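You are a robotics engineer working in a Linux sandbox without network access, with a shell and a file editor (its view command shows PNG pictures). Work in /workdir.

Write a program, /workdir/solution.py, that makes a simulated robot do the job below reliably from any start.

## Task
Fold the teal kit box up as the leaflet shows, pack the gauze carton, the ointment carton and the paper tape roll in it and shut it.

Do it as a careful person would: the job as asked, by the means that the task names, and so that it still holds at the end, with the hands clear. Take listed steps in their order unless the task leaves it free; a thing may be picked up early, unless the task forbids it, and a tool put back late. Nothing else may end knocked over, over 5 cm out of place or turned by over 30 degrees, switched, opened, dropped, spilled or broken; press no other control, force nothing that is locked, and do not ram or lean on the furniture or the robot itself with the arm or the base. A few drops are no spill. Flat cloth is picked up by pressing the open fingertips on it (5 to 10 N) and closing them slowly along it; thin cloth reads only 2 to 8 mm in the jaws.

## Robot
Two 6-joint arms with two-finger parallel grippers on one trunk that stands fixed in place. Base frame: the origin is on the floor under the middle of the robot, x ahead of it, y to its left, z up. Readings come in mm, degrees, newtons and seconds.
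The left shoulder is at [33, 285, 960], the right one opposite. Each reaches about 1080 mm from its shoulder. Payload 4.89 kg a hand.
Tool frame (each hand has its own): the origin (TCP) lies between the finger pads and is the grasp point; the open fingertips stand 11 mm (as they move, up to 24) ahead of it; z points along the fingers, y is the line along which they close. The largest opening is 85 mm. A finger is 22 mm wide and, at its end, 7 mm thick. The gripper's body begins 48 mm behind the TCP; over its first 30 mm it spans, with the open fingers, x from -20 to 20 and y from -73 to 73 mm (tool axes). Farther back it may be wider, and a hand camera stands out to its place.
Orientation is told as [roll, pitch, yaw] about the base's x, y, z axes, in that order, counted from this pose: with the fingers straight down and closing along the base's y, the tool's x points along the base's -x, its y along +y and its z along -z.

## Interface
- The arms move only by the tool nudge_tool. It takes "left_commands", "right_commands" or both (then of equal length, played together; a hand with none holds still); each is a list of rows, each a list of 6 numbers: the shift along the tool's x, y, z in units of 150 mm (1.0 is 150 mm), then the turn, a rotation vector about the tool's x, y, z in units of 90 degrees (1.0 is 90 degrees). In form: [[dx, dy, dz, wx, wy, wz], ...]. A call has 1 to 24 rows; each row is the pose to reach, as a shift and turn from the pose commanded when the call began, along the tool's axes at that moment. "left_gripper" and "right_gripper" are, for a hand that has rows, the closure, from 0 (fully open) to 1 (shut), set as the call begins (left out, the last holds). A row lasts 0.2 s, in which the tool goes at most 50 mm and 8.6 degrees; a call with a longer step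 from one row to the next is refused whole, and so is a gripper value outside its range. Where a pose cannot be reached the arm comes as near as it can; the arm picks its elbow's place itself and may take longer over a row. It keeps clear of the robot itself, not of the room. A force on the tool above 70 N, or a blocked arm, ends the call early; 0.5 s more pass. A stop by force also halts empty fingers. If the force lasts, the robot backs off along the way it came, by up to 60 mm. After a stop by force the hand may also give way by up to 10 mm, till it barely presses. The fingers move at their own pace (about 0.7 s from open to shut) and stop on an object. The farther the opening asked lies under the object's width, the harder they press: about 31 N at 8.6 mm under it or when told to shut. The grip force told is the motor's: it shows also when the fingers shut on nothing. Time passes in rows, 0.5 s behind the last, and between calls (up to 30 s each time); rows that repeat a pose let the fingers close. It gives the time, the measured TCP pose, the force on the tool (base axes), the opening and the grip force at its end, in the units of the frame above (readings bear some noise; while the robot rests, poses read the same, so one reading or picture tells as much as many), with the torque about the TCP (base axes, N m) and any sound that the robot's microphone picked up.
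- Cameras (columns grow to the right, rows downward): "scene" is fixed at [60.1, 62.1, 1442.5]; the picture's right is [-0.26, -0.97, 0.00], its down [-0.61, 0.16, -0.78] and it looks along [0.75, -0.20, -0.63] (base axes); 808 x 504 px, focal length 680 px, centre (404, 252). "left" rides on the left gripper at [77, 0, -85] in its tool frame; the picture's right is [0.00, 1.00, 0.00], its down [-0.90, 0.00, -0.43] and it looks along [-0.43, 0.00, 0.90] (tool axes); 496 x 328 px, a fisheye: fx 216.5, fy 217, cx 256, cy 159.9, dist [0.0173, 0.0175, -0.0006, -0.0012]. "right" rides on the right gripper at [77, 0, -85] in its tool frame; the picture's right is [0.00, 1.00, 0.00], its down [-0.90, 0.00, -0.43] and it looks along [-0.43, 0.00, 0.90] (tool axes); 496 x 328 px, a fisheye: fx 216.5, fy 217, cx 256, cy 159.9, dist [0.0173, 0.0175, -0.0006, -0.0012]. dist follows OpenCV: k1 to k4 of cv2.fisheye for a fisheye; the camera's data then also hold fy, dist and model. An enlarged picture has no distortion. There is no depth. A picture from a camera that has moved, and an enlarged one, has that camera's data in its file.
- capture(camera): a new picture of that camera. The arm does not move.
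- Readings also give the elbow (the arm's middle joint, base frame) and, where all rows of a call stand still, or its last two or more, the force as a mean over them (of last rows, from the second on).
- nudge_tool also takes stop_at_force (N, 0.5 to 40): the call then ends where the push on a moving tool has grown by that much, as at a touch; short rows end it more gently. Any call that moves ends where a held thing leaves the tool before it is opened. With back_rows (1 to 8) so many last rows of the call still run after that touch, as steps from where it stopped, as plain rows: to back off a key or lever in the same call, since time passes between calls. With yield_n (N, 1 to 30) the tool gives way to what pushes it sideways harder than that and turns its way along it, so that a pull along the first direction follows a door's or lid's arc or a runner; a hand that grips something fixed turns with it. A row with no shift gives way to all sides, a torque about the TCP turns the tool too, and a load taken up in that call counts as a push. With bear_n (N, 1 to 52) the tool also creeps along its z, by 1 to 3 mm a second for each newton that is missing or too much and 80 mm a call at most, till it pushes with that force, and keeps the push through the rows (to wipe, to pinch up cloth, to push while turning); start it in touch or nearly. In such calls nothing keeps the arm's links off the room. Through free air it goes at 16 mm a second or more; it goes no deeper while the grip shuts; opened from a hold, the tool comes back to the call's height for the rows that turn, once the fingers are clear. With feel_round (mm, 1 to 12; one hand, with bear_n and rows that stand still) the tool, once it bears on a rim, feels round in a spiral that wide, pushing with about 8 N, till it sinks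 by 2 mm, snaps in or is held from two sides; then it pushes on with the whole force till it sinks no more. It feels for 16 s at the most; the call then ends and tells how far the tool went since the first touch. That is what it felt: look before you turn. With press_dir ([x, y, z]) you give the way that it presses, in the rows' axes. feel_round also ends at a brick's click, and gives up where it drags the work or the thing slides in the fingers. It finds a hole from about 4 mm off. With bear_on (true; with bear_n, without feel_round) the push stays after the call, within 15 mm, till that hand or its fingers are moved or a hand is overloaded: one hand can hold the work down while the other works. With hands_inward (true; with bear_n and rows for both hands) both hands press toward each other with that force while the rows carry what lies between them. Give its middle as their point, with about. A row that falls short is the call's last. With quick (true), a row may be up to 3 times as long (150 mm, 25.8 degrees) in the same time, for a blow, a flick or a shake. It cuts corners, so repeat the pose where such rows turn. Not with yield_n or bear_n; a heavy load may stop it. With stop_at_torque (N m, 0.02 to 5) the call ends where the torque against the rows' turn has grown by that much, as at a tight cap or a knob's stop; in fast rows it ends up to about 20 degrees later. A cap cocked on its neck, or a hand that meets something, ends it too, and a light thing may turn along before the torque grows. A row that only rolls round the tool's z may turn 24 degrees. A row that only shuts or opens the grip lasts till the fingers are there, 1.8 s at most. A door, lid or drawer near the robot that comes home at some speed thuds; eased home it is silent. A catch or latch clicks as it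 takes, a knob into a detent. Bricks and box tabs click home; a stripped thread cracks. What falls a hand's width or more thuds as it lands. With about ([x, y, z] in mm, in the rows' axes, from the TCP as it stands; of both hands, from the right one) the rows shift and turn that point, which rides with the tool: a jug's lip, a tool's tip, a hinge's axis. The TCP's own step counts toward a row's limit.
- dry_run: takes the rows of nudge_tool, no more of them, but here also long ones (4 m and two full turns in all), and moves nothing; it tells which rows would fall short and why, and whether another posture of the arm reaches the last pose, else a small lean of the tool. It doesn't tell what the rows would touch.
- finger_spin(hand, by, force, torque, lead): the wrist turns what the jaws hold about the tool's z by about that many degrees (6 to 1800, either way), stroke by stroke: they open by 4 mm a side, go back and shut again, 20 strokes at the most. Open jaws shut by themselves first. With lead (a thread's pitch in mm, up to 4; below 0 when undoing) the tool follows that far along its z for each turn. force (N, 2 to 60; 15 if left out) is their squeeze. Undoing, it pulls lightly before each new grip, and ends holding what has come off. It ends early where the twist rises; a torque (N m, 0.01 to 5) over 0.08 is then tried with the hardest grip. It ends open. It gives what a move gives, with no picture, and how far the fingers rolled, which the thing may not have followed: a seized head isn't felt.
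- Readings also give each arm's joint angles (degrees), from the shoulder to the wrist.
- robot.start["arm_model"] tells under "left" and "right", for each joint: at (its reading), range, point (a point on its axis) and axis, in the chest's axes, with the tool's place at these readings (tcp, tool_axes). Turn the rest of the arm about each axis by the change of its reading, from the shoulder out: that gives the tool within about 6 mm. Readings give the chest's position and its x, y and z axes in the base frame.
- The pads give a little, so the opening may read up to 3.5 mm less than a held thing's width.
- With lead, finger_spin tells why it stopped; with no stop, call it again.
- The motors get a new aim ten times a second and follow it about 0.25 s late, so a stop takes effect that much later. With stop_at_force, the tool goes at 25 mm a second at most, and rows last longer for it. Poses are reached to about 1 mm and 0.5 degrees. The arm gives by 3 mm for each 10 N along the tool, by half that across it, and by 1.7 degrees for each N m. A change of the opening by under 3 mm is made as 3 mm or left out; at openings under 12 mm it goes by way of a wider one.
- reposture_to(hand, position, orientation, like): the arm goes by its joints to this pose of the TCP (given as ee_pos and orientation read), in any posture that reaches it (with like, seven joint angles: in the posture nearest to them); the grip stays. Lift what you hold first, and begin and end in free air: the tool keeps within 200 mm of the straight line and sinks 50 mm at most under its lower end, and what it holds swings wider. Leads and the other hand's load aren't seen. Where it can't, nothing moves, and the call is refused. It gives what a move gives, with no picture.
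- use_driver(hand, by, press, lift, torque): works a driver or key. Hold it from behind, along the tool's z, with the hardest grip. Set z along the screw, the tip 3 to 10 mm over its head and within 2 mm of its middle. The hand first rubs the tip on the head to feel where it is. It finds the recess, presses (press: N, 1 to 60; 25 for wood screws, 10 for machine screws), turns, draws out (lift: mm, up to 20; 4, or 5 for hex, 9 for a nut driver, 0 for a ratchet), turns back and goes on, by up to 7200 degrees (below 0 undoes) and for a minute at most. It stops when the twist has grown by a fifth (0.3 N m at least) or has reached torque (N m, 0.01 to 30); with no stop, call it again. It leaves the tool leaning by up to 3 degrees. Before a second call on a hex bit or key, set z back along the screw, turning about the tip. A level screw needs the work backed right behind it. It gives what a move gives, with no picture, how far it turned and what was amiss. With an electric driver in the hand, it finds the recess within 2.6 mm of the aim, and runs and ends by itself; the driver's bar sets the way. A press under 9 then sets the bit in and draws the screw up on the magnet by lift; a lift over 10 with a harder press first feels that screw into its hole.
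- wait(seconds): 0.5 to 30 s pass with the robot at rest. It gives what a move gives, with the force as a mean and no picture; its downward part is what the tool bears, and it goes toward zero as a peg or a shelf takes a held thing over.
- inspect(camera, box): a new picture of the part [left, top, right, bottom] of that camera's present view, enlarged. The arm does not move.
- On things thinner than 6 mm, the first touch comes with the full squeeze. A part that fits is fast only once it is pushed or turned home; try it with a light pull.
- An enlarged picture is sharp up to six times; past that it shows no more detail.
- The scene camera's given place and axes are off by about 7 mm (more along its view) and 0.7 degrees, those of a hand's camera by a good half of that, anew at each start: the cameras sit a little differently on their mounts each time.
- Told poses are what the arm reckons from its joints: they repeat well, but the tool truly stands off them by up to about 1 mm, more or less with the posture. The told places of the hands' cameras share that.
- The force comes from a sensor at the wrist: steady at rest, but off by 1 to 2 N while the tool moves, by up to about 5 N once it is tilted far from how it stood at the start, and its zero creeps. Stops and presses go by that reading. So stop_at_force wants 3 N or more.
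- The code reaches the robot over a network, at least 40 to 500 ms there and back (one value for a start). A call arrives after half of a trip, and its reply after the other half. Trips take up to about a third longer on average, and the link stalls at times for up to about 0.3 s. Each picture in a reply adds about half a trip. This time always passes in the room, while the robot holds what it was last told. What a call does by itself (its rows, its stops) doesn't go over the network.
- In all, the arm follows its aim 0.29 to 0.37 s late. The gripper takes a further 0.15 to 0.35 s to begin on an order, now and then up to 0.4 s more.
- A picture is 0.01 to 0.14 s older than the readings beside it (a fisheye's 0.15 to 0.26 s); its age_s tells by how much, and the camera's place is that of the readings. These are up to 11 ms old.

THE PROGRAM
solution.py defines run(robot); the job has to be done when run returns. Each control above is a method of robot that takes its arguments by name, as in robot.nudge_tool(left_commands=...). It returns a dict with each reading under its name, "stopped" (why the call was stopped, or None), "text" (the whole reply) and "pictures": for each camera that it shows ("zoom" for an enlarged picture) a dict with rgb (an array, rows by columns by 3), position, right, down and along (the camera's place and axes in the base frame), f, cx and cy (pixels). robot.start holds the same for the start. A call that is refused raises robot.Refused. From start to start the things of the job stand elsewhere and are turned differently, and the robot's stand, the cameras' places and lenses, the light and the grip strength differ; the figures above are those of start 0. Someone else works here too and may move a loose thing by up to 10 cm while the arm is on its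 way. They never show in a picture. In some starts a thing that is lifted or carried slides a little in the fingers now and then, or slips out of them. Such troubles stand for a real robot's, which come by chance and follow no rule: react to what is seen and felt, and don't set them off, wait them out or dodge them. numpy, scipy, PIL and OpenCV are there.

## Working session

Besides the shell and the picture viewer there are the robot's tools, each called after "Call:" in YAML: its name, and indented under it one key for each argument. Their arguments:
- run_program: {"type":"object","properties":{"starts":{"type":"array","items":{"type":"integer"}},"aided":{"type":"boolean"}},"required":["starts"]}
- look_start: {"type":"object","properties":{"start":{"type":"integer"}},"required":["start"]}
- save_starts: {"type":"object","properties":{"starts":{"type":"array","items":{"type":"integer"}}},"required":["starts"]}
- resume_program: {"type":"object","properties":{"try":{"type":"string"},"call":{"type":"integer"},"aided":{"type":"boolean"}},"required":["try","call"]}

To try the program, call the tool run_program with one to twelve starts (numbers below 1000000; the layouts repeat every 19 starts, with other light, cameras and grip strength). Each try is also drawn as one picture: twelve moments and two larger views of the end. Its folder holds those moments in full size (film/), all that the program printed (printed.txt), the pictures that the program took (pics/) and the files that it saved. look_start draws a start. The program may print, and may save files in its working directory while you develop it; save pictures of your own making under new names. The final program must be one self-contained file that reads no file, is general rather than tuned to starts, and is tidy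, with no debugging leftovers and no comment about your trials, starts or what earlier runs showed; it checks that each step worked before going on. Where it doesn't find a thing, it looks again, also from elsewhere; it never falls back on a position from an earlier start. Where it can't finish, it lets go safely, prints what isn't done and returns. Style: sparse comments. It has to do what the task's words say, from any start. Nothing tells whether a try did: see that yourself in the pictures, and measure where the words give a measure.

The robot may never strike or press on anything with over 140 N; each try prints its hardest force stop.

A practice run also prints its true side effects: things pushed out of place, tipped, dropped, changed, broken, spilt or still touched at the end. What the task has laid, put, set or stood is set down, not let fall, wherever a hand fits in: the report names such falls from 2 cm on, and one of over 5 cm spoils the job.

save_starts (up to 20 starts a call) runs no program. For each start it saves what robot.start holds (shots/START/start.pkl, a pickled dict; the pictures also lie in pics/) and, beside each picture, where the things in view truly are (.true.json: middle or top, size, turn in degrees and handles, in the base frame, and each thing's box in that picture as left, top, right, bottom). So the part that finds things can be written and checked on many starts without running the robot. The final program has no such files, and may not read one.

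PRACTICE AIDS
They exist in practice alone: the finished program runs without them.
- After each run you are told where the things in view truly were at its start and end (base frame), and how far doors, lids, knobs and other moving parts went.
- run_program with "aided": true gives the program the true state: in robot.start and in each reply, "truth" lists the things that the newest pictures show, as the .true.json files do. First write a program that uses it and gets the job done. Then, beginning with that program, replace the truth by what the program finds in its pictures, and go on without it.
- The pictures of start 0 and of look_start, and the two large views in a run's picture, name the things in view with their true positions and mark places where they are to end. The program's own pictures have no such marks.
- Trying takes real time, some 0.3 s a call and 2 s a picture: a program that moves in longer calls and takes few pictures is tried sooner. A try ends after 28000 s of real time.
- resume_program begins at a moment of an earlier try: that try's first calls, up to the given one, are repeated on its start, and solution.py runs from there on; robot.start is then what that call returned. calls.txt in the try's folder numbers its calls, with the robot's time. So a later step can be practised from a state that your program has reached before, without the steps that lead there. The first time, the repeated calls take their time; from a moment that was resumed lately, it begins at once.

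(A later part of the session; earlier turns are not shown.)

View /tmp/ends.png

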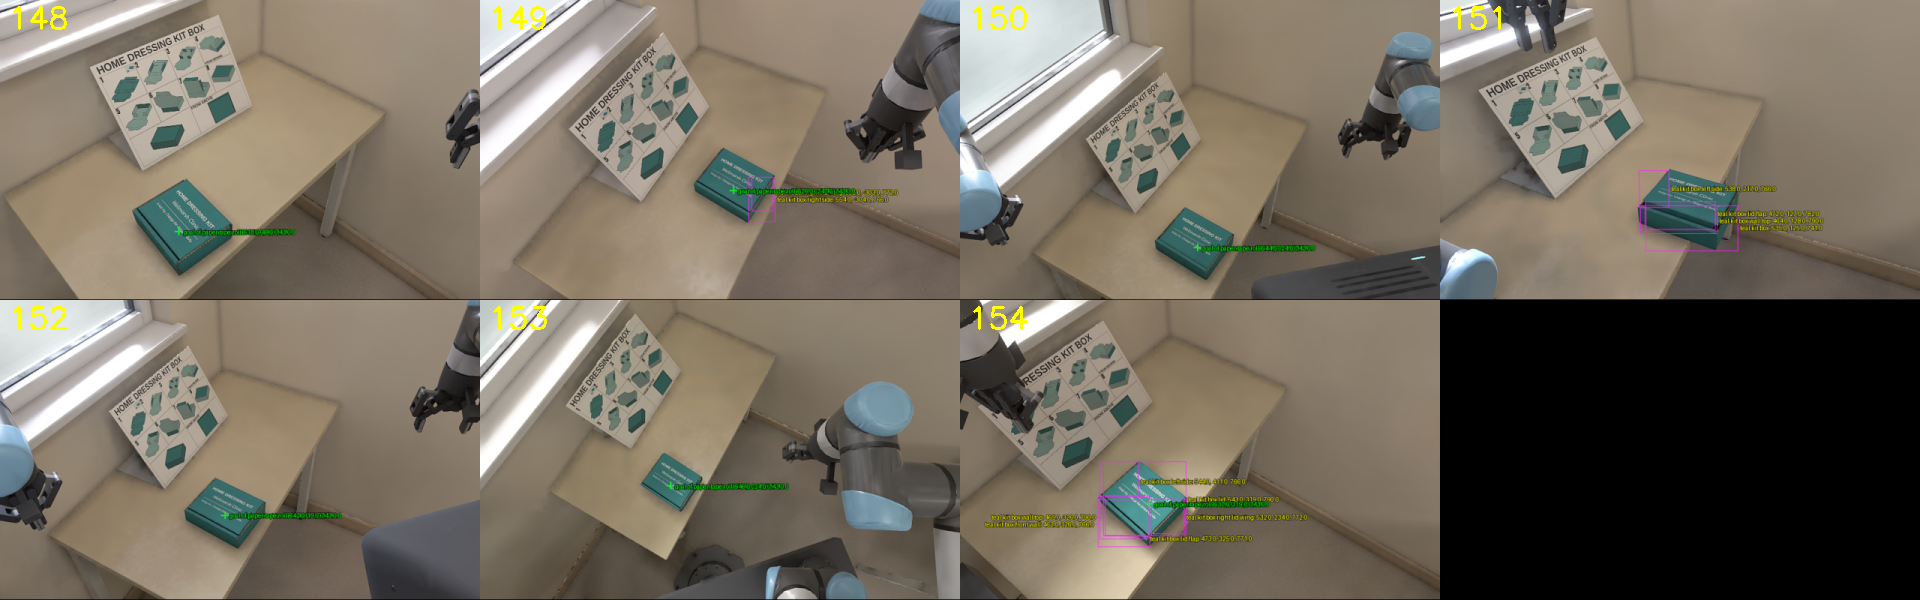

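```bash
cd /workdir && cat sol/p8_job.py
```

```text
# ---------------------------------------------------------------- the job

# How far a crease is bent at first, and the least angle at which it should come to rest.
BENDS = {'far side': 160, 'near side': 157, 'far wing': 172, 'near wing': 169,
         'flap': 112, 'front': 90, 'top': 97, 'back': 90}
EAR_BEND = 156
ENOUGH = {'side': 84, 'ear': 87, 'front': 35, 'top': 35, 'back': 20, 'wing': 89, 'flap': 50}
SPRING = 0.6  # the share of a bend that stays after it has been held for a while
EARS = ('far front ear', 'near front ear', 'far back ear', 'near back ear')
TRAY_STEPS = ('far side', 'near side', *EARS, 'front', 'top', 'inner')
LID_STEPS = ('back', 'far wing', 'near wing', 'flap')
STEPS = (*TRAY_STEPS, *LID_STEPS, 'lid')
AT_REST = {'side': 90, 'ear': 93, 'front': 45, 'top': 50, 'inner': 97, 'back': 34, 'wing': 98, 'flap': 60, 'lid': 92}
LID_FLAT = {'back': 4, 'lid': 0}
SPRUNG = [dict(front=front, top=top, inner=share * top)
          for front in (0, 15, 28, 40, 46, 52) for top in (0, 15, 30, 40, 50, 60, 75) for share in (0.05, 0.3, 0.9)]
AJAR = [dict(back=back, lid=lid, flap=60 if lid < 85 else 87)
        for back in range(4, 90, 7) for lid in range(1, 95, 7) if lid < back + 45]
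TRAY_PLACES = {
    GAUZE: [(x, y, 2 * SKIN, yaw, 0) for x in (-38, -30) for y in (-20, -10) for yaw in range(0, 360, 90)],
    OINTMENT: [(x, y, 2 * SKIN, yaw, abs(x) / 20) for x in (-22, -8, 8, 22) for y in (44, 48) for yaw in (0, 180)],
    TAPE: [(x, y, 2 * SKIN, yaw, 40 * (x < 30 or y > 0)) for x in (-40, -15, 10, 32, 40, 48)
           for y in (-26, -18, -10, 15, 40) for yaw in range(0, 360, 30)],
}


def kind(name):
    return name.split()[-1]


def ways_for(name, angles, bend=None):
    """The ways of the working and of the helping hand for the step that folds this panel."""
    bend = bend or BENDS.get(name, EAR_BEND)
    x, y = np.sign(PANELS[name].corners[0, :2])
    if name == 'lid':
        return shut_ways(angles), guide_ways(angles)
    if name != 'back':
        angles = angles | {'back': 0, 'lid': 0}
    if name in ('top', 'inner'):
        holding = press_ways(on_card((0, 25, 0), (0, 42, 1)), swept(angles | {'top': 80}, 'front', 90))
        return top_ways(angles) if name == 'top' else roll_ways(angles), holding
    if kind(name) in ('side', 'wing'):
        y = 0 if kind(name) == 'side' else 204
        worker = flip_ways(angles, name, bend, y)
        if x < 0 and angles[name] < 45:
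            return worker, seesaw_ways(angles, name, bend, y)
        spots = (0, y, 0), (-20 * x, y, 1)
    elif kind(name) == 'ear':
        worker, spots = ear_ways(angles, name, bend), ((-10 * x, -20 * y, 0), (-35 * x, -35 * y, 1.5))
    else:
        worker = lift_ways(angles, name, bend)
        spots = ((0, 215, 0), (-10, 190, 1)) if name == 'flap' else ((10, 5 * y, 0), (0, -22 * y, 1))
    return worker, press_ways(on_card(*spots), swept(angles, name, bend))


def after(name, angle=None):
    """How the hinges that a step moves stand after it, when its panel comes to rest at this or the usual angle."""
    angle = AT_REST[kind(name)] if angle is None else angle
    pushed_back = min(0, 3.3 * (83 - angle))
    more = {'side': dict.fromkeys(family(name)[1:], pushed_back),
            'top': {'front': 50, 'inner': 2},
            'inner': dict.fromkeys(('front', 'near side', 'far side', *EARS[:2]), 90) | {'top': 83},
            'lid': {'back': 88, 'flap': 87}}
    return {name: angle} | more.get(kind(name), {})


class Job(Bench):
    def __init__(self, robot):
        super().__init__(robot)
        self.stations, self.coming = {}, []
        self.bends = BENDS | dict.fromkeys(EARS, EAR_BEND)

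    def station(self, along, direction):
        """The box's pose at a place along the table's edge, with its lid away from the robot or toward it."""
        return self.table @ frame(np.diag([1, direction, 1]), (-EDGE, along, 0))

    def direction(self, T):
        return np.sign(T[:3, 1] @ self.table[:3, 1])

    def along(self, T):
        return apply(np.linalg.inv(self.table), T[:3, 3])[1]

    def places(self):
        return np.arange(self.ends[0] + 100, self.ends[1] - 180, 22.0)

    def step_costs(self, name, angles, direction):
        """How hard a step is at and around each of the places."""
        ways, walls, places = ways_for(name, angles), self.walls()[:4], self.places()
        costs = np.full(len(places), NEVER)
        for k, along in enumerate(places):
            T = self.station(along, direction)
            low, high = np.sort(apply(np.linalg.inv(self.table) @ T, [-177 * Y, 300 * Y])[:, 1])
            if low > self.ends[0] - 50 and high < self.ends[1] - 15:
                costs[k] = choose(T, walls, *ways, keep=40)[0] + 2 * len(self.in_the_way([T]))
        if costs.min() >= NEVER:
            raise NoWay(f'no place on the table suits the step for the {name}')
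        padded = np.pad(np.minimum(costs, costs.min() + 100), 1, constant_values=costs.min() + 100)
        return np.convolve(padded, [0.3, 0.4, 0.3], 'valid') + NEVER * (costs >= NEVER)

    def plan_stations(self):
        """For each step, the place along the edge where the arms do it easily, with few moves in between."""
        places = self.places()
        moving = 14 * (places[:, None] != places) + np.abs(places[:, None] - places) / 60
        totals, angles, choices = np.abs(places - self.along(self.box.T)) / 60, Box(np.eye(4)).angles, []
        for name in STEPS:
            direction = self.direction(self.box.T) if name in TRAY_STEPS else 1
            choices.append((name, direction, (totals + moving).argmin(1)))
            totals = (totals + moving).min(1) + self.step_costs(name, angles, direction)
            angles = angles | after(name) | (LID_FLAT if name in LID_STEPS else {})
        best = totals.argmin()
        for name, direction, came_from in reversed(choices):
            self.stations[name], best = self.station(places[best], direction), came_from[best]
        stops = [self.box.T] + [self.stations[name] for name in STEPS]
        self.coming = [T for start, goal in zip(stops, stops[1:]) if not np.allclose(start, goal)
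                       for T in self.way_between(start, goal)]

    def change_station(self, name):
        """Picks another place for a step that the arms cannot do where the box is."""
        direction, away = self.direction(self.stations[name]), np.abs(self.places() - self.along(self.box.T))
        costs = self.step_costs(name, self.box.angles, direction) + away / 60 + 30 * (away < 30)
        self.stations[name] = self.station(self.places()[costs.argmin()], direction)

    def way_between(self, start, goal):
        """The box's poses from one place to another; it turns round with its lid toward the leaflet."""
        inverse, middle = np.linalg.inv(self.table), 113 * Y
        first, last = inverse @ start, inverse @ goal
        turn = wrap(heading(first[:3, 1]) - heading(last[:3, 1]) - 60) + 60
        inward = apply(inverse, self.leaflet[:3, 3])[0] + 235 + EDGE
        poses = []
        for t in np.linspace(0, 1, 8 + int(abs(turn) / 10))[1:]:
            bulge = np.sin(np.radians((1 - t) * turn)) - (1 - t) * np.sin(np.radians(turn))
            place = (1 - t) * apply(first, middle) + t * apply(last, middle) + inward * bulge * X
            poses.append(self.table @ frame(rot((1 - t) * turn * Z) @ last[:3, :3], place) @ frame(p=-middle))
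        return poses

    def room_at(self, points, poses):
        """How far points of the table stay from the flat blank at these poses."""
        blocks = [b for T in poses for b in moved_blocks(T, card({}))]
        return clearance(np.asarray(points)[:, None], np.zeros(1), blocks)

    def in_the_way(self, poses, margin=30.0):
        inside = self.lying_on('base') if self.is_rolled() else ()
        return [name for name, pose in self.seen().items() if name not in inside
                and self.room_at(apply(pose, item_balls(name)[:, :3] * [1, 1, 0]), poses).min() < 10 + margin]

    def clear_way(self, poses):
        """Sets aside the items that the box would meet at these poses."""
        for name in self.in_the_way(poses, margin=15):
            self.sight(name)
            if name in self.in_the_way(poses, margin=15):
                self.shift_item(name, self.free_places(name, poses + self.coming))

    def is_at(self, goal, across, along):
        """Whether the box is that near to this pose, across the table's edge and along it."""
        marks = [(0, -130, 0), (0, 290, 0)]
        off = (apply(self.box.T, marks) - apply(goal, marks)) @ self.table[:3, :2]
        return (np.abs(off) < (across, along)).all()

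    def slide(self, goal):
        """Brings the box to this pose, unless it is near enough or its lid leaves no wall to take it by."""
        if np.linalg.det(goal @ self.box.T) < 0:
            self.box = self.box.mirrored()
        if self.is_at(goal, 7, 16) or self.lid_turn() > 130:
            return
        for _ in range(12):
            poses = self.way_between(self.box.T, goal)
            self.clear_way(poses)
            if self.is_rolled():
                self.carry(poses)
            else:
                self.drag(goal)
            if self.is_at(goal, 4.5, 12):
                return
        raise Failed('the box could not be slid to its place')

    def drag(self, goal):
        """Slides the blank toward this pose with a finger on its base and one on its lid."""
        distance, angle = gap(self.box.T, goal)
        share = min(1.1, 110 / max(distance, 1), 22 / max(angle, 1))
        strokes = [blend(np.eye(4), np.linalg.inv(self.box.T) @ goal, t * share) for t in np.linspace(0, 1, 6)[1:]]
        ways = []
        for y, inward in ((-40, 40), (232, -40)):
            spots = [(x, y + d, abs(x) / 15 + abs(d) / 15) for x in (0, -35, -70) for d in (0, inward)
                     if apply(np.linalg.inv(self.table) @ self.box.T, (x, y + d, 0))[0] < -20]
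            if not spots:
                raise NoWay('the blank hangs too far over the edge')
            ways.append(press_ways(on_card(*spots[:2]), card(self.box.angles), strokes=strokes))
        first, first_stages, second, second_stages = self.approach(*ways)
        stages = {first: first_stages, second: second_stages}
        depths = self.press({h: s[1][0] for h, s in stages.items()}, force=10)
        self.rig.move({h: [shifted(pose, -depths[h] * Z) for pose in s[2]] for h, s in stages.items()}, step=8, rest=2)
        self.lift_off(HANDS)
        self.update(self.box.T @ blend(np.eye(4), strokes[-1], 0.9))
        self.locate()

    def carry(self, poses):
        """Slides the tray by its front wall through these poses, or through the first of them that are in reach."""
        rig = self.rig
        for count in (len(poses), len(poses) * 2 // 3, len(poses) // 3):
            motions = [np.linalg.inv(self.box.T) @ T for T in poses[:count]]
            ways = carry_ways(motions)
            if choose(self.box.T, self.walls(), ways)[1]:
                break
        hand, (_, down, way) = self.approach(ways)
        rig.move({hand: down}, step=14, rest=2)
        rig.grip(hand, 4)
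        rig.move({hand: way}, step=12, turn=4, rest=2)
        rig.grip(hand, 35)
        self.lift_off([hand])
        self.update(self.box.T @ motions[-1])
        self.locate()

    def stands(self, name):
        angles = self.box.angles
        return angles[name] + (angles['inner'] if name == 'top' else 0) >= ENOUGH[kind(name)]

    def crease(self, name):
        """Bends a panel past its angle and holds it there, so that it springs back to where it should stand."""
        if not self.stands(name):
            self.fold(name, self.bends[name], hold=10)
            missing = AT_REST[kind(name)] - self.box.angles[name]
            if 0 < missing < 20:
                self.bends[name] = min(self.bends[name] + min(missing / SPRING, 8), 174)
        return self.stands(name)

    def raise_wall(self, name):
        if not self.stands(name):
            self.fold(name, self.bends[name])
        return self.stands(name)

    def fold(self, name, bend, hold=0):
        """One hand holds the box down while the other bends a panel and lets it go again."""
        rig, angles = self.rig, self.box.angles
        ways = ways_for(name, angles, bend)
        worker, (_, outside, start, up, back, out), helper, stages = self.approach(*ways)
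        hinges = [*after(name), 'back'] if name in LID_STEPS else list(after(name))
        guesses = [after(name, a) for a in np.arange(angles[name], AT_REST[kind(name)] + 12, 4)]
        self.doubts = hinges, SPRUNG if name in family('front') else guesses
        if ways[1].opening:
            _, down, tilted, flat, off = stages
            rig.move({helper: down}, rest=1)
            rig.move({helper: tilted, worker: outside}, turn=3, rest=1)
            rig.move({worker: start}, step=8, rest=1)
            rig.move({helper: flat}, turn=3, rest=1)
        else:
            self.press({helper: stages[1][0]}, force=20 if name in ('front', 'back') else 15)
            rig.move({worker: outside}, step=18, rest=1)
            rig.move({worker: start})
            off = stages[0]
        rig.move({worker: up}, step=6, rest=1)
        if hold:
            rig.wait(hold)
        rig.move({worker: back})
        rig.move({worker: out}, step=15)
        rig.move({helper: off}, step=15, rest=2)
        rig.trail = []
        self.update(self.box.T, after(name))
        self.locate()

    def lay_lid_flat(self):
        """The wings and the flap can only be worked on a lid that lies on the table."""
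        if self.lid_height() > 22:
            spots = [(-10, -70.5, WALL_TOP, 0)] if self.lying_on('base') else on_card((0, -10, 0), (0, 15, 1))
            holding = press_ways(spots, card(self.box.angles))
            worker, (above, down), helper, stages = self.approach(lower_ways(self.box.angles), holding)
            self.doubts = ['back', 'lid'], AJAR if self.box.angles['lid'] > 10 else sweep('back', range(0, 41, 4))
            self.press({helper: stages[1][0]})
            self.rig.move({worker: [*down, shifted(down[-1], -2 * Z)]}, step=8, rest=1)
            self.rig.wait(8)
            self.rig.move({worker: above}, step=15)
            self.lift_off([helper])
            self.update(self.box.T, LID_FLAT)
            self.locate()
        return self.lid_height() < 30

    def lid_height(self):
        return apply(panel_frame('lid', self.box.angles), 204 * Y)[2]

    def roll_over(self):
        """Rolls the inner wall over the ears and presses its tabs into their slots."""
        rig = self.rig
        if not (self.stands('front') and self.stands('top')):
            self.fold_panel('front')
            self.fold_panel('top')
            self.slide(self.stations['inner'])
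        if not self.is_rolled():
            worker, (_, upright, down, out), helper, stages = self.approach(*ways_for('inner', self.box.angles))
            self.doubts = ['front'], [*SPRUNG, after('inner')]
< truncated lines 289-341 >
... grasps(name) if pose[2, 2] > 0.55 else ():
            cost = abs(grasp.lean) / 8
            if cost >= best[0]:
                continue
            take, put = grasp.taking(around, in_tray), grasp.putting(places, others + sides if in_box else ())
            for hand in HANDS:
                placed = taken = choose(pose, walls, take, hands=[hand])
                if taken[1]:
                    placed = choose(self.place_axes(in_box), walls[:4] if in_box else walls, put, hands=[hand])
                total, reached = cost + taken[0] + placed[0], reached or taken[1]
                if total < best[0]:
                    best = total, (grasp, hand, (take, taken[2]), (put, placed[2]))
        if reached and best[1] is None:
            raise NoWay(f'the arms cannot bring the {name} there')
        return best[1]

    def open_ways(self, name):
        """Shifts over the table by which an item meets nothing; those toward the front edge and the robot first."""
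        pose, balls = self.items[name], item_balls(name)
        blocks = self.walls(but=name) + moved_blocks(self.box.T, card(self.box.angles))
        shifts = np.array([length * rot(turn * Z)[0] for length in (50, 100) for turn in range(0, 360, 20)])
        room = np.min([clearance(apply(pose, balls[:, :3]) + share * shifts[:, None], balls[:, 3], blocks)
                       for share in (0.5, 1)], 0)
        ends = apply(np.linalg.inv(self.table), pose[:3, 3] + shifts)
        costs = (np.linalg.norm(ends - (-120, self.ends[0] + 400, 0), axis=1) / 10
                 + strain(np.minimum(room - 5, -ends[:, 0] - 45), 50))
        return [shifts[k] for k in np.argsort(costs) if costs[k] < NEVER]

    def draw_near(self, name):
        """Drags an item that cannot be grasped where it lies some way into the open."""
        rig, place = self.rig, self.items[name][:3, 3]
        T = frame(rot(heading(place - ARM_BASE * [1, np.sign(place[1]), 1]) * Z), place)
        for way in self.open_ways(name)[:12]:
            ways = pull_ways(name, way @ T[:3, :3])
            _, hand, choice, _ = choose(T, self.walls(but=name), ways)
            if hand:
                break
        else:
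            raise NoWay(f'the {name} is out of reach')
        above, touch, along = (in_room(T, stage)[0] for stage in ways.make(*choice))
        rig.travel({hand: above}, self.obstacles(), {hand: 0})
        depth = self.press({hand: touch}, force=7)[hand]
        rig.move({hand: shifted(along, -depth * Z)}, step=6, rest=1)
        self.lift_off([hand])
        self.items[name] = shifted(self.items[name], way)
        self.sight(name)

    def draw_free(self, name):
        """Drags an item by its top toward open room. One that leans slides down; one on its edge falls flat."""
        pose = np.linalg.inv(self.box.T) @ self.items[name]
        around = higher_than(12, card(self.box.angles, WALLS)) + self.other_items(name)
        middle = apply(pose, SIZES[name][2] / 2 * Z)
        skin = middle + surface(name)[0] @ pose[:3, :3].T
        top = np.max(skin[np.linalg.norm((skin - middle)[:, :2], axis=1) < 17, 2])
        ways = np.array([42 * rot(turn * Z)[0] for turn in range(0, 360, 15)])
        room = sum(np.minimum(clearance(skin + share * ways[:, None], np.zeros(1), around), 18)
                   for share in (0.2, 0.6, 1, 1.3))
        outward = apply(np.linalg.inv(self.table) @ self.box.T, middle + ways)[:, 0]
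        downhill = ways @ pose[:3, 2] if pose[2, 2] > 0.2 else np.abs(ways @ pose[:3, 2])
        way = ways[np.argmax(room + 2 * downhill - np.maximum(outward + 40, 0) / 2)]
        spots = on_card((-20, 220, 0), (-20, 185, 1)) if middle[1] < 75 else [(-20, -70.5, WALL_TOP, 0)]
        holding = press_ways(spots, around, most=30) if name in self.lying_on(*FLOORS) else None
        dragging = press_ways([(*middle[:2], top, 0)], around, most=20, strokes=[frame(p=way)])
        hand, (_, touch, along), *helper = self.approach(dragging, holding)
        if helper:
            self.press({helper[0]: helper[1][1][0]})
        self.rig.move({hand: shifted(touch[0], 5 * Z)}, step=8, rest=2)
        self.rig.rub(hand, along[0][:3, 3] - touch[0][:3, 3], force=5)
        self.lift_off([hand, *helper[:1]])
        self.take_stock(name)

    def shift_item(self, name, places, in_box=False):
        """Picks an item up and sets it down at one of the places (x, y, z, yaw, cost) of the table or the box."""
        rig = self.rig
        for attempt in range(8):
            plan = self.plan_shift(name, places, in_box)
            if plan is None:
                if in_box and attempt > 2 and self.packed(name):
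                    return
                out_of_reach = self.lies_flat(name) and name not in self.lying_on(*FLOORS)
                (self.draw_near if out_of_reach else self.draw_free)(name)
                continue
            grasp, hand, (take, taking), (put, putting) = plan
            before = self.items[name]
            rig.travel({hand: in_room(before, take.make(*taking)[0][0])}, self.obstacles(), {hand: take.opening})
            arrived = rig.target[hand]
            self.sight(name)
            if max(gap(before, self.items[name])) > 12 or max(gap(arrived, rig.target[hand])) > 1:
                continue
            before, (above, down, up) = self.items[name], put.make(*putting)
            try:
                self.take(hand, grasp, *(in_room(before, stage) for stage in take.make(*taking)[1:]))
                self.items[name] = None
                rig.travel({hand: in_room(self.place_axes(in_box), above[0])}, self.obstacles(), step=25)
                if in_box:
                    self.confirm()
                    rig.travel({hand: in_room(self.box.T, above[0])}, self.obstacles(), step=25)
                T = self.place_axes(in_box)
                self.put(hand, grasp, in_room(T, down), in_room(T, up))
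            except Slipped as trouble:
                print(f'The {name} has to be taken anew: {trouble}.')
                self.items[name] = frame(p=[*rig.pose(hand)[:2, 3], self.table[2, 3]])
                rig.load[hand] = ()
                rig.grip(hand, max(rig.opening[hand], grasp.width + 12))
                self.lift_off([hand])
                self.take_stock(name)
                continue
            except Failed:
                self.items[name], self.stale = before, True
                raise
            self.items[name] = in_room(T, frame(rot(putting[3] * Z), putting[:3]))
            self.locate()
            return self.sight(name)
        raise Failed(f'the {name} could not be moved')

    def take(self, hand, grasp, down, up):
        rig = self.rig
        rig.move({hand: down[:2]}, step=15, rest=1)
        if rig.move({hand: down[2]}, step=5, stop_at_force=6):
            if gap(rig.pose(hand), down[2])[0] > 5:
                raise Slipped('the fingers met something on their way down')
            rig.move({hand: blend(rig.pose(hand), down[1], 0.15)})
        for opening in np.arange(grasp.width + 5.5, grasp.width - 10, -GRIP_STEP):
            rig.grip(hand, opening)
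            if rig.squeeze(hand) > FELT and opening < grasp.width:
                break
        if rig.width(hand) > grasp.width + 3.5:
            raise Slipped('the fingers hold something too wide')
        rig.load[hand] = grasp.load
        rig.move({hand: up}, step=10, rest=2)
        rig.check_grip(hand)

    def put(self, hand, grasp, down, up):
        rig = self.rig
        rig.check_grip(hand)
        if not rig.move({hand: down[1]}, step=5, stop_at_force=6):
            rig.move({hand: shifted(down[2], -1.5 * Z)}, step=2.5, stop_at_force=4)
        if rig.pose(hand)[2, 3] > down[2][2, 3] + 14:
            raise Failed(f'the {grasp.name} met something on its way down')
        rig.load[hand] = ()
        rig.grip(hand, grasp.width + 8)
        rig.trail = []
        rig.move({hand: up}, step=12, rest=2)
        rig.trail = []

    def packed(self, name):
        """Whether an item lies in the tray, clear of the places that the lid's wings and flap will take."""
        if self.items[name] is None:
            return False
        middles = apply(np.linalg.inv(self.box.T) @ self.items[name], item_balls(name)[:, :3])
        return (middles - 10 > (-80, -58, -9)).all() and (middles + 10 < (80, 72, 47)).all()

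    def pack(self, name):
        if self.stale or self.items[name] is None:
            self.take_stock(name)
        if not self.packed(name):
            try:
                self.shift_item(name, TRAY_PLACES[name], in_box=True)
            except NoWay:
                self.rig.draw_back()
                lid = [(x, 190, 2 * SKIN, yaw, 0) for x in (-20, 0, 20) for yaw in range(0, 360, 30)]
                self.shift_item(name, lid, in_box=True)
        return self.packed(name)

    def tuck(self):
        if not self.is_tucked():
            self.swing_lid()
        return self.is_tucked()

    def swing_lid(self):
        """Swings the lid over and tucks its flap in behind the front wall."""
        rig = self.rig
        ways = ways_for('lid', self.box.angles)
        pusher, (_, under, up, over, flap_in, home, out), guide, (_, hold, leaning, upright, off) = self.approach(*ways)
        self.doubts = ['lid', 'back'], AJAR
        depth = self.press({guide: hold[0]})[guide]
        leaning, upright = ([shifted(pose, -depth * Z) for pose in stage] for stage in (leaning, upright))
        rig.move({pusher: under[0]}, step=18, rest=1)
        rig.move({pusher: under[1]})
        rig.move({pusher: up}, step=12)
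        rig.move({pusher: over, guide: leaning}, rest=1)
        rig.move({pusher: flap_in, guide: upright}, step=4, turn=3, rest=1)
        rig.move({guide: off}, step=6)
        rig.move({pusher: home}, step=4, rest=2)
        rig.move({pusher: out}, step=6, rest=2)
        rig.trail = []
        self.update(self.box.T, after('lid'))
        self.locate()

    def open_lid(self):
        """Lifts the lid till its flap comes free, and lays it down."""
        if self.is_tucked():
            lifter, lifting, backer, backing = self.approach(*prise_ways(self.box.angles))
            self.doubts = ['lid', 'back'], AJAR
            for first, second, step in zip(lifting[1:], backing[1:], (15, 3, 4, 12)):
                self.rig.move({lifter: first, backer: second}, step=step, rest=2)
            self.rig.trail = []
            self.locate(thorough=True)
        if not self.is_tucked():
            self.lay_lid_flat()
        return self.lid_turn() < 45

    def lid_turn(self):
        return self.box.angles['back'] + self.box.angles['lid']

    def is_tucked(self):
        return self.lid_turn() > 163

    def is_shut(self):
        return self.box.angles['back'] > 80 and self.lid_turn() > 175

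    def stays_shut(self):
        """A lid that seems to be ajar gets a second look, from several sides."""
        if not self.is_shut():
            self.doubts = ['lid', 'back'], AJAR
            self.locate(thorough=True)
        return self.is_shut()

    def push_in(self):
        """Pushes the shut box all the way onto the table."""
        distance = self.overhang() + 25
        if distance > 15:
            hand, (_, down, way, off) = self.approach(push_ways(distance))
            self.rig.move({hand: down}, step=15, rest=1)
            self.rig.move({hand: way}, step=6, rest=1)
            self.rig.move({hand: off})
            self.lift_off([hand])
            self.update(self.box.T @ frame(p=-distance * X))
            self.doubts = ['lid'], sweep('lid', range(50, 86, 7))
            self.locate()
        return self.overhang() < 0

    def overhang(self):
        return apply(np.linalg.inv(self.table), self.box.corners(['base']))[:, 0].max()

    def persist(self, action, *names, station=None):
        """Tries a step till it has worked. After trouble the hands draw back and the box is looked for again."""
        trouble, self.shunned = None, []
        for _ in range(6):
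            try:
                self.chosen = []
                if trouble:
                    self.rig.draw_back()
                    self.locate()
                if station and isinstance(trouble, NoWay):
                    self.change_station(station)
                trouble = None
                if station:
                    self.slide(self.stations[station])
                if action(*names):
                    return
            except Failed as error:
                trouble = error
                self.shunned += self.chosen
                print(f'A step has to be done again: {error}.')
                self.note_trouble(error)
        raise trouble or Failed('it did not come out as it should')

    def note_trouble(self, error):
        pass

    def prepare(self):
        self.survey()
        self.plan_stations()
        self.persist(lambda: self.clear_way(self.coming) or True)

    def fold_panel(self, name):
        if name == 'inner':
            self.persist(self.roll_over, station=name)
        elif name in ('front', 'top', 'back'):
            self.persist(self.raise_wall, name, station=name)
        else:
            self.persist(self.crease, name, station=name)
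        if name in LID_STEPS:
            self.persist(self.lay_lid_flat)

    def put_in(self, name):
        self.persist(self.pack, name, station='lid')

    def close(self):
        """A lid that does not go home is opened again, and the items are put right."""
        for attempt in range(3):
            if attempt:
                print('The lid has not gone home and is opened again.')
                self.persist(self.open_lid)
            for name in SIZES:
                self.sight(name)
                self.put_in(name)
            if not all(map(self.packed, SIZES)):
                raise Failed('not all items lie in the tray')
            self.persist(self.tuck, station='lid')
            if self.stays_shut():
                break
        self.persist(self.push_in)
        if not self.stays_shut():
            raise Failed('the lid does not stay shut')

    def let_go(self):
        """Takes both hands well clear of the box."""
        self.rig.draw_back()
        if self.leaflet is not None:
            self.park(HANDS)


def run(robot):
    job = Job(robot)
    steps = [('finding the things', job.prepare)]
    steps += [(f'folding the {name} panel', job.fold_panel, name) for name in STEPS[:-1]]
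    steps += [(f'packing the {name}', job.put_in, name) for name in SIZES]
    steps += [('shutting the box', job.close)]
    try:
        while steps:
            _, action, *names = steps[0]
            action(*names)
            steps.pop(0)
        print('The box is folded, packed and shut.')
    except (Failed, robot.Refused) as trouble:
        print(f"Stopped: {trouble}. Not done: {', '.join(step[0] for step in steps)}.")
    try:
        job.let_go()
    except (Failed, robot.Refused) as trouble:
        print(f'The hands could not go to rest: {trouble}.')
```

```bash
cd /workdir && cat sol/p7_bench.py
```

```text
# ---------------------------------------------------------------- knowing where things are

TYPICAL_HEIGHT = 740.0  # of a table; a first guess only
TABLE_DEPTH = 550.0


class Bench:
    """The table with the box and the items on it, as last seen."""

    def __init__(self, robot):
        self.rig = Rig(robot)
        self.box = self.table = self.ends = self.leaflet = None
        self.items = {}
        self.doubts = (), ()  # hinges that a move may have changed, and guesses at how they stand
        self.chosen, self.shunned = [], []
        self.stale = False  # whether items may have been shoved since they were seen

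    def survey(self):
        rig = self.rig
        views = list(rig.first_view.values())
        self.find_blank(views)
        self.find_room(views)
        for hand in HANDS:
            rig.grip(hand, 0)
        for hand in HANDS:
            self.park([OTHER[hand]])
            views += self.look_round(hand, apply(self.box.T, 55 * Y), (400, 400, 400, 260))
        self.park(HANDS)
        views += [rig.look('scene'), rig.look('scene', self.box.corners()) or rig.look('scene')]
        self.box = fit_box(self.box, views, cameras=rig.errors, height=20)[0]
        self.find_room(views)
        self.feel_height()
        self.box = fit_box(self.box, views, reaches=(3, 2, 1.5), cameras=rig.errors)[0]
        self.find_room(views)

    def find_blank(self, views):
        for _ in range(2):
            for view in views:
                middle = teal_patch(view, TYPICAL_HEIGHT)
                if middle is None:
                    continue
                for error in self.rig.errors.values():
                    error[:] = 0
                box = search_box(Box(frame(p=middle)), views, 110, range(0, 360, 8))
                self.box = fit_box(box, views, reaches=(20, 12, 8, 5, 3, 2), cameras=self.rig.errors, height=20)[0]
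                found, total = support(self.box, views, reach=4)
                if found > max(80, 0.5 * total):
                    return
            self.rig.move({h: shifted(self.rig.target[h], 80 * Z) for h in HANDS}, step=25, rest=2)
            views[:] = [self.rig.look(camera) for camera in self.rig.errors]
        raise Failed('the flat box was not found')

    def find_room(self, views):
        self.table = find_edge(self.box, views)
        if self.box.T[:3, 0] @ self.table[:3, 0] < 0:
            self.box = self.box.mirrored()
        self.leaflet = find_leaflet(self.table, views)
        for name in SIZES:
            self.items[name] = find_item(name, views, self.table, *self.raster())
        things = [pose[:3, 3] + [[-20], [20]] * self.table[:3, 1] for pose in self.seen().values()]
        self.ends = find_ends(self.table, views, np.vstack([self.box.corners(), *things]))

    def raster(self):
        return np.arange(-TABLE_DEPTH - 20, 12, 3.0), np.arange(-640, 640, 3.0)

    def seen(self):
        return {name: pose for name, pose in self.items.items() if pose is not None}

    def lying_on(self, *panels):
        return [name for name, pose in self.seen().items() if self.box.bears(pose[:3, 3], panels)]

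    def lies_flat(self, name):
        return self.items[name][2, 2] > 0.999 and self.items[name][2, 3] < self.table[2, 3] + 5

    def update(self, T, angles=None):
        """Notes the box's new pose and angles; what lies on it goes along."""
        for name in self.lying_on(*FLOORS):
            self.items[name] = T @ np.linalg.inv(self.box.T) @ self.items[name]
        self.box = Box(T, self.box.angles | (angles or {}))

    def walls(self, margin=0.0, but=None):
        """What the arms keep away from, other than the table's top and the box."""
        T, end, side = self.table, self.ends[1], LEAFLET[1] / 2
        return [block(T, (-900, -2000, -700), (margin - TABLE_DEPTH, 2000, 1500)),
                block(T, (-900, -2000, 270 - margin), (margin - TABLE_DEPTH + 44, 2000, 365 + margin)),
                block(T, (-900, end - margin / 2, -700), (1500, end + 300, 1500)),
                block(self.leaflet, (0, -side - 14, -40), (LEAFLET[0] + 5, side + 5, 9 + margin))
                ] + [item_block(name, pose, -10) for name, pose in self.seen().items() if name != but]

    def obstacles(self, margin=0.0):
        top = block(self.table, (-TABLE_DEPTH, self.ends[0] - 100, -60), (0, self.ends[1], margin))
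        return self.walls(margin) + [top] + moved_blocks(self.box.T, card(self.box.angles))

    def park(self, hands):
        """Takes hands to rest, where there is a free way."""
        for hand in hands:
            for blocks in (self.obstacles(margin=40), self.obstacles()):
                with contextlib.suppress(NoWay):
                    self.rig.travel({hand: rest_pose(hand, blocks)}, blocks)
                    break

    def look_round(self, hand, target, distances):
        """Pictures of a place from poses that differ as much as they can."""
        rig, poses, views = self.rig, [self.rig.target[hand]], []
        for distance in distances:
            ways = look_ways(target, distance)
            costs, choices, _, _ = ways.rated(hand, np.eye(4), self.obstacles(margin=40), 300)
            easy = [ways.make(*choice)[0][0] for cost, choice in zip(costs, choices) if cost < costs[0] + 6]
            easy = [pose for pose in easy if abs(joints(hand, pose)[5]) < 120]
            if easy:
                poses.append(max(easy, key=lambda P: min(gap(P, Q)[1] + 100 * np.linalg.norm(P[:3, 2] - Q[:3, 2])
                                                         for Q in poses[-2:])))
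        for pose in sorted(poses[1:], key=lambda P: joints(hand, P)[5]):
            try:
                rig.travel({hand: pose}, self.obstacles(margin=40))
            except NoWay:
                continue
            views.append(rig.look(hand))
        return views

    def plan(self, worker, helper=None):
        """Chooses hands and ways, if possible others than have led to trouble. Gives each hand's ways and choice."""
        for ways in filter(None, (worker, helper)):
            ways.shun(self.shunned)
        _, hand, *choices = choose(self.box.T, self.walls(), worker, helper)
        if hand is None:
            raise NoWay('the arms cannot reach that')
        return [(h, ways, choice) for h, ways, choice in zip((hand, OTHER[hand]), (worker, helper), choices) if ways]

    def stages(self, part):
        _, ways, choice = part
        return [in_room(self.box.T, stage) for stage in ways.make(*choice)]

    def approach(self, worker, helper=None):
        """Brings the hands over the box for a move and looks again from there. Gives each hand and its stages."""
        parts = self.plan(worker, helper)
        self.chosen = [choice for _, _, choice in parts]
        for _ in range(2):
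            self.rig.travel({part[0]: self.stages(part)[0][0] for part in parts}, self.obstacles(),
                            {hand: ways.opening for hand, ways, _ in parts})
            arrived = dict(self.rig.target)
            self.confirm()
            if all(max(gap(arrived[h], self.rig.target[h])) < 1 for h in HANDS):
                break
        else:
            self.rig.travel({part[0]: self.stages(part)[0][0] for part in parts}, self.obstacles())
        return [value for part in parts for value in (part[0], self.stages(part))]

    def confirm(self):
        before = self.box.T
        self.locate()
        distance, angle = gap(before, self.box.T)
        if distance > 12 or angle > 4:
            raise Failed('the box has moved')

    def pictures(self, points):
        views = [self.rig.look(camera, points) for camera in self.rig.errors]
        return [view for view in views if view]

    def locate(self, thorough=False):
        """Looks where the box is and how the hinges in doubt stand."""
        hinges, guesses = self.doubts
        for attempt in range(1 if thorough else 0, 3):
            views = self.better_pictures(apply(self.box.T, 40 * Y)) if attempt else self.pictures(self.box.corners())
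            box = fit_box(self.box, views, reaches=(10, 6, 3))[0]
            if attempt:
                found = search_box(self.box, views, 130, range(-42, 43, 6))
                found = fit_box(found, views, reaches=(20, 12, 8, 5, 3))[0]
                box = max(box, found, key=lambda tried: support(tried, views)[0])
            box = likeliest(box, views, guesses)
            bent = {name: 2 for name, angle in box.angles.items() if abs(angle) > 3}
            fitted, spread = fit_box(box, views, bent | dict.fromkeys(hinges, 5), reaches=(5, 3, 2, 1.5))
            found, total = support(fitted, views)
            self.report(Box(fitted.T, box.angles | {name: fitted.angles[name] for name in hinges}), spread[:3], hinges, found, total, attempt)
            if found > max(40, (0.55 if attempt else 0.7) * total) and spread[:3].max() < 0.8:
                self.update(fitted.T, box.angles | {name: fitted.angles[name] for name in hinges})
                self.doubts = (), ()
                return
        raise Failed('the box was not found again')

    def sight(self, name):
        """Looks where an item is: near its last place first, then all over the table."""
        last = self.items[name]
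        if last is not None and not self.lies_flat(name):
            return
        for attempt in range(2 if last is None else 0, 4):
            if attempt < 2:
                around = last[:3, 3] + grid(*[span(-130, 130, 65)] * 2, [0])
                views = self.better_pictures(last[:3, 3]) if attempt else self.pictures(around)
                found = find_item(name, views, frame(p=last[:3, 3]), *[np.arange(-170, 170, 3.0)] * 2)
            else:
                views = self.better_pictures(apply(self.table, (-200, self.ends[attempt % 2] * 0.6, 0)))
                found = find_item(name, views, self.table, *self.raster())
            if found is not None:
                if last is not None:
                    period = {GAUZE: 90, OINTMENT: 180, TAPE: 1e-3}[name]
                    turn = wrap(heading(found[:3, 0]) - heading(last[:3, 0]), period)
                    found = frame(rot(turn * Z) @ last[:3, :3], found[:3, 3])
                self.items[name] = found
                self.report_item(name)
                return
        raise Failed(f'the {name} was not found')

    def examine(self, name):
        """Looks from several sides how an item lies, and those on the box. Tells whether it is near its last place."""
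        views, found = self.better_pictures(self.items[name][:3, 3]), {}
        sheet = apply(self.leaflet, grid(span(15, LEAFLET[0], 30), span(-LEAFLET[1] / 2, LEAFLET[1] / 2, 30), [0]))
        for view in views:
            view.clear &= ~view.covered(np.c_[sheet, np.full(len(sheet), 24)])
        for other in SIZES:
            if other in (name, *self.lying_on(*FLOORS)):
                blocks = [item_block(n, T) for n, T in self.seen().items()
                          if n in found or n not in (name, *self.lying_on(*FLOORS))]
                pose = find_fallen(other, views, self.box, self.table, self.items[other][:3, 3], blocks)
                if pose is not None:
                    self.items[other] = found[other] = pose
                    self.report_item(other)
        return name in found

    def take_stock(self, name):
        """Looks for the box, and for an item that has fallen or been pushed."""
        self.locate()
        if self.items[name] is None or not self.examine(name):
            self.items[name] = None
            self.sight(name)
            self.examine(name)
        self.stale = False

    def report_item(self, *_):
        pass

    def report(self, *_):
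        pass

    def better_pictures(self, target):
        """From higher up and other sides, with the arms out of the scene camera's way."""
        rig, views = self.rig, []
        for hand in HANDS:
            self.park([OTHER[hand]])
            views += self.look_round(hand, target, (340, 300))
        self.park(HANDS)
        return views + [rig.look('scene')]

    def feel_height(self):
        """Touches the box's base to learn the table's height."""
        rig = self.rig
        (part,) = self.plan(press_ways(on_card((0, 0, 0), (-30, 0, 1)), [], most=10))
        hand, (above, touch, _) = part[0], self.stages(part)
        rig.travel({hand: above[0]}, self.obstacles())
        rig.move({hand: shifted(touch[0], 14 * Z)}, step=20, rest=2)
        if not rig.move({hand: shifted(touch[0], -14 * Z)}, step=1.5, stop_at_force=6):
            raise Failed('the finger did not meet the box')
        rise = rig.pose(hand)[2, 3] - 0.3 - touch[0][2, 3]
        rig.move({hand: above[0]}, step=20, rest=2)
        self.box = self.box.moved(rise * Z)

    def press(self, poses, force=15.0):
        """Sets shut fingers down at these poses, and corrects their depth till they bear about that force."""
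        rig = self.rig
        rig.move({h: shifted(pose, 12 * Z) for h, pose in poses.items()}, step=20, rest=3)
        idle = {h: rig.force(h)[2] for h in poses}
        depths = dict.fromkeys(poses, PRELOAD * force / 15)
        for _ in range(6):
            rig.move({h: shifted(pose, -depths[h] * Z) for h, pose in poses.items()}, step=5, rest=3, most=force + 25)
            missing = {h: force - (rig.force(h)[2] - idle[h]) for h in poses}
            if max(map(abs, missing.values())) < 3.5:
                return depths
            depths = {h: depths[h] + np.clip(0.35 * missing[h], -3, 3.5) for h in poses}
        raise Failed('a finger does not bear on the box as it should')

    def lift_off(self, hands, height=115.0):
        rig = self.rig
        level = self.table[2, 3] + height
        rig.move({h: shifted(rig.target[h], max(level - rig.target[h][2, 3], 0) * Z) for h in hands}, step=15, rest=2)
        rig.trail = []
```

```bash
cd /workdir && sed -n 286,345p sol/p8_job.py; grep -n "def lower_ways" -A32 sol/p6_ways.py; grep -n "def prise_ways" -A45 sol/p6_ways.py; cat runs/103*/log.txt | tail -40
```

```text
        if not self.is_rolled():
            worker, (_, upright, down, out), helper, stages = self.approach(*ways_for('inner', self.box.angles))
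            self.doubts = ['front'], [*SPRUNG, after('inner')]
            self.press({helper: stages[1][0]})
            rig.move({worker: upright[0]}, step=18, rest=1)
            rig.move({worker: upright}, step=6)
            for pose, (opening, _, _) in zip(down, ROLL_ARC):
                rig.move({worker: pose}, step=3, rest=1 if opening > 20 else 3, grip={worker: opening})
            rig.move({worker: out[0]}, rest=3, grip={worker: 30})
            rig.move({worker: out})
            rig.move({helper: stages[0]}, step=15, rest=2)
            rig.trail = []
            self.update(self.box.T, after('inner'))
            self.locate()
        for x, force in ((0, 18), (-45, 22), (20, 26), (0, 34)):
            if self.is_rolled() and rig.heard.count('click') < 2:
                pressing = press_ways([(x, -70.5, WALL_TOP, 0)], card(self.box.angles), most=8)
                hand, (_, touch, _) = self.approach(pressing)
                self.doubts = (), SPRUNG
                self.press({hand: touch[0]}, force)
                self.lift_off([hand])
                self.locate()
        return self.is_rolled()

    def is_rolled(self):
        return self.box.angles['front'] > 80 and self.box.angles['inner'] > 70

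    def free_places(self, name, poses):
        """Places on the table, in its axes, that are well clear of the box at these poses and of the other things."""
        spots = grid(np.arange(-470, -50, 30), np.arange(self.ends[0] + 70, self.ends[1] - 70, 30), [0])
        points = apply(self.table, spots)
        reach = np.min([np.linalg.norm((points - ARM_BASE * MIRROR[h])[:, :2], axis=1) for h in HANDS], 0)
        room = np.minimum(self.room_at(points, poses) - 30,
                          clearance(points[:, None] + 5 * Z, np.zeros(1), self.walls(but=name))) - SIZES[name][0] / 2
        costs = (strain(room - 10, 70) + np.maximum(reach - 780, 0) / 10
                 + np.linalg.norm(points - self.items[name][:3, 3], axis=1) / 100)
        if costs.min() >= NEVER:
            raise NoWay(f'there is no free place for the {name}')
        return [(*spots[k], yaw, costs[k]) for k in np.argsort(costs)[:16] if costs[k] < NEVER
                for yaw in range(0, 360, 30)]

    def place_axes(self, in_box):
        return self.box.T if in_box else self.table

    def other_items(self, name):
        return [item_block(n, np.linalg.inv(self.box.T) @ T, 1) for n, T in self.seen().items() if n != name]

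    def plan_shift(self, name, places, in_box):
        """The easiest way to take an item to one of the places: its grasp, the hand, and the two parts of the move.
        None where it cannot be grasped at all."""
        pose, walls, best, reached = self.items[name], self.walls(but=name), (NEVER, None), False
        sides, others = card(self.box.angles, WALLS), self.other_items(name)
        in_tray = self.is_rolled() and name in self.lying_on('base')
        around = moved_blocks(np.linalg.inv(pose) @ self.box.T, [GROUND, *sides, *(others if in_tray else ())])
        around = higher_than(8, around)
        for grasp in grasps(name) if pose[2, 2] > 0.55 else ():
            cost = abs(grasp.lean) / 8
            if cost >= best[0]:
                continue
            take, put = grasp.taking(around, in_tray), grasp.putting(places, others + sides if in_box else ())
245:def lower_ways(angles):
246-    """A finger lays the raised lid flat again. Stages: above, down."""
247-    def make(spin, lean_x, lean_y):
248-        way = [standing(apply(panel_frame('lid', {'back': a}), (0, 220, SKIN)), tilt(spin, lean_x, lean_y))
249-               for a in np.linspace(angles['back'] + angles['lid'] + 15, 0, 8)]
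250-        return [shifted(way[0], 40 * Z)], way
251-
252-    choices = [(spin, *lean, np.hypot(*lean) / 20) for spin in SPINS for lean in leans(30, 15) if lean[1] <= 0]
253-    return Ways(make, choices, card(angles, ['near side', 'far side']))
254-
255-
256-def top_ways(angles):
257-    """A shut finger pushes the front wall up and bends its upper part over the ears. Stages as for a side."""
258-    front, top, inner = (angles[name] for name in family('front'))
259-    states = [(a, top, inner) for a in np.linspace(front - 14, 90, 6)]
260-    states += [(90, a, a / 8) for a in range(12, 97, 12) if a > top] + [(90, 97, 25)]
261-
262-    def make(spin, lean_x, lean_y):
263-        def at(state):
264-            spot = np.interp(sum(state), (45, 90), (-152, -161)) * Y
265-            return touching('inner', dict(zip(family('front'), state)), tilt(spin, lean_x, lean_y), spot)
266-
267-        start, back = at(states[0]), [at(state) for state in ((90, 80, 10), (75, 60, 10), (45, 50, 5))]
268-        outside = shifted(start, -35 * Y)
269-        return [raised(outside, 115)], [outside], [start], [at(s) for s in states[1:]], back, [raised(back[-1], 115)]
270-
271-    choices = [(spin, lean_x, lean_y, abs(lean_x) / 8 + abs(lean_y + 20) / 10)
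272-               for spin in SPINS for lean_x in (-20, -10, 0, 10, 20) for lean_y in (-30, -20, -10)]
273-    return Ways(make, choices, beside(angles, 'front'))
274-
275-
276-ROLL_OPENING = 40.0
277-# Opening, y and height while the inner wall goes down. A fingertip that has to slide down a slope would curl.
358:def prise_ways(angles):
359-    """Two shut fingers take a lid that is ajar between them, and the one at the flap lifts it.
360-    The ways of both. Stages: above, down, in, up, off."""
361-    def edge(y, turn):
362-        return apply(panel_frame('lid', angles | {'lid': turn - angles['back']}), (-10, y, 0))
363-
364-    def ways(points, side):
365-        def make(spin, lean):
366-            R = tilt(spin, lean)
367-            way = [standing(point + side * (FINGER @ R[1]).max() * Y, R) for point in points]
368-            outside, off = shifted(way[0], 12 * side * Y), shifted(way[-1], 40 * side * Y)
369-            return [raised(outside, 115)], [outside], way[:1], way, [off, raised(off, 130)]
370-
371-        return Ways(make, [(spin, lean, abs(lean) / 8) for spin in (90, 270) for lean in (-30, -15, 0, 15, 30)])
372-
373-    return ways([edge(258, turn) for turn in (178.5, 174, 169, 164, 159)], -1), ways([edge(121, 180) - 18 * Z], 1)
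374-
375-
376-def carry_ways(motions):
377-    """The gripper takes the tray by its front wall and slides it by these motions. Stages: above, down, along."""
378-    def make(spin, lean):
379-        pose = standing((0, -70.5, 15), tilt(spin, lean))
380-        return [raised(pose, 115)], [pose], [motion @ pose for motion in motions]
381-
382-    return Ways(make, [(spin, lean, abs(lean) / 6) for spin in (0, 180) for lean in (-30, -15, 0, 15, 30)], opening=35)
383-
384-
385-def push_ways(distance):
386-    """A finger pushes the shut box onto the table. Stages: above, down, along, off."""
387-    def make(spin, lean):
388-        R = tilt(spin, lean)
389-        pose = shifted(standing((93, 0, 14), R), -(FINGER @ R[0]).min() * X)
390-        outside = shifted(pose, 15 * X)
391-        return [raised(outside, 115)], [outside], [shifted(pose, -distance * X)], [shifted(outside, -distance * X)]
392-
393-    return Ways(make, [(spin, lean, abs(lean - 10) / 10) for spin in (0, 90, 180, 270) for lean in (5, 15, 30)])
394-
395-
396-def pull_ways(name, shift):
397-    """A finger reaches out along x for an item's top and drags it by this shift; the farther it gets, the less
398-    the item tips. Stages: above, touching, along."""
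399-    _, width, height = SIZES[name]
400-
401-    def make(share, spin, lean_x, lean_y):
402-        pose = standing((share * width, 0, height), tilt(spin, lean_x, lean_y))
403-        return [shifted(pose, 70 * Z - 50 * X)], [pose], [shifted(pose, shift)]
 T 626  box [2. 1. 2.] 0 t 0 back87 lid88 flap90 g[-32,-20] o[7,48] p[17,-43] l[-190,-161,404]F[-1,0,0] r[557,-75,415]F[0,0,0]
#626 open_lid
   plan l[90,0] r[270,30]
 T 629  box [2. 1. 2.] 0 t 0 back87 lid88 flap90 g[-32,-20] o[7,48] p[17,-43] l[-190,-161,404]F[0,0,0] r[558,-76,404]F[0,0,0]
 635 see -43,-124,-6.1 err [-1.4  1.6] -0.0 0.88/308 sd0.2
 T 638  box [1. 2. 2.] 0 t 0 back87 lid88 flap90 g[-32,-20] o[7,48] p[17,-43] l[-10,-82,53]F[0,0,1] r[-10,101,35]F[0,0,0]
 T 641  box [1. 3. 3.] -1 t 0 back87 lid88 flap91 g[-32,-22] o[6,47] p[17,-43] l[-10,-72,53]F[-1,-6,2] r[-9,91,35]F[0,6,0]
 T 644 . box [1. 3. 3.] -1 t 0 back87 lid88 flap91 g[-32,-22] o[6,47] p[17,-43] l[-10,-72,53]F[-1,-6,2] r[-9,91,35]F[0,6,0]
 T 647 . box [1. 2. 3.] -1 t 0 back87 lid83 flap94 g[-32,-21] o[6,48] p[17,-42] l[-10,-71,64]F[0,-6,1] r[-9,91,35]F[0,6,0]
 T 650 . box [2. 1. 3.] -1 t 0 back86 lid79 flap95 g[-32,-20] o[6,49] p[17,-41] l[-10,-69,76]F[-1,-5,2] r[-9,91,34]F[0,5,0]
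 T 653 . box [2. 1. 2.] -1 t 0 back85 lid75 flap96 g[-32,-21] o[6,49] p[17,-43] l[-10,-67,87]F[-1,-6,2] r[-9,91,34]F[0,6,0]
 T 656  box [ 2. -0.  2.] -1 t 0 back84 lid71 flap97 g[-32,-21] o[6,48] p[17,-43] l[-9,-62,99]F[0,-6,3] r[-9,91,34]F[0,6,0]
 T 659 . box [ 1. -0.  2.] -1 t 0 back54 lid54 flap67 g[-33,-21] o[7,48] p[16,-43] l[-10,-100,98]F[0,0,0] r[-10,129,35]F[0,0,0]
 T 662  box [ 1. -0.  2.] -1 t 0 back52 lid52 flap67 g[-33,-21] o[7,48] p[16,-43] l[-9,-101,107]F[0,1,1] r[-10,128,109]F[0,0,0]
 679 see1 -188,-131,31.1 err [-0.5  1.4] 0.1 0.66/821 sd0.3 back=48(50) lid=54(52) flap=60(66)
False
# 679 end {'front': 89, 'top': 84, 'inner': 95, 'back': 50, 'lid': 52, 'flap': 66, 'ns': 90, 'nbe': 89, 'nw': 95, 'fs': 90, 'fbe': 89, 'fw': 100}
```

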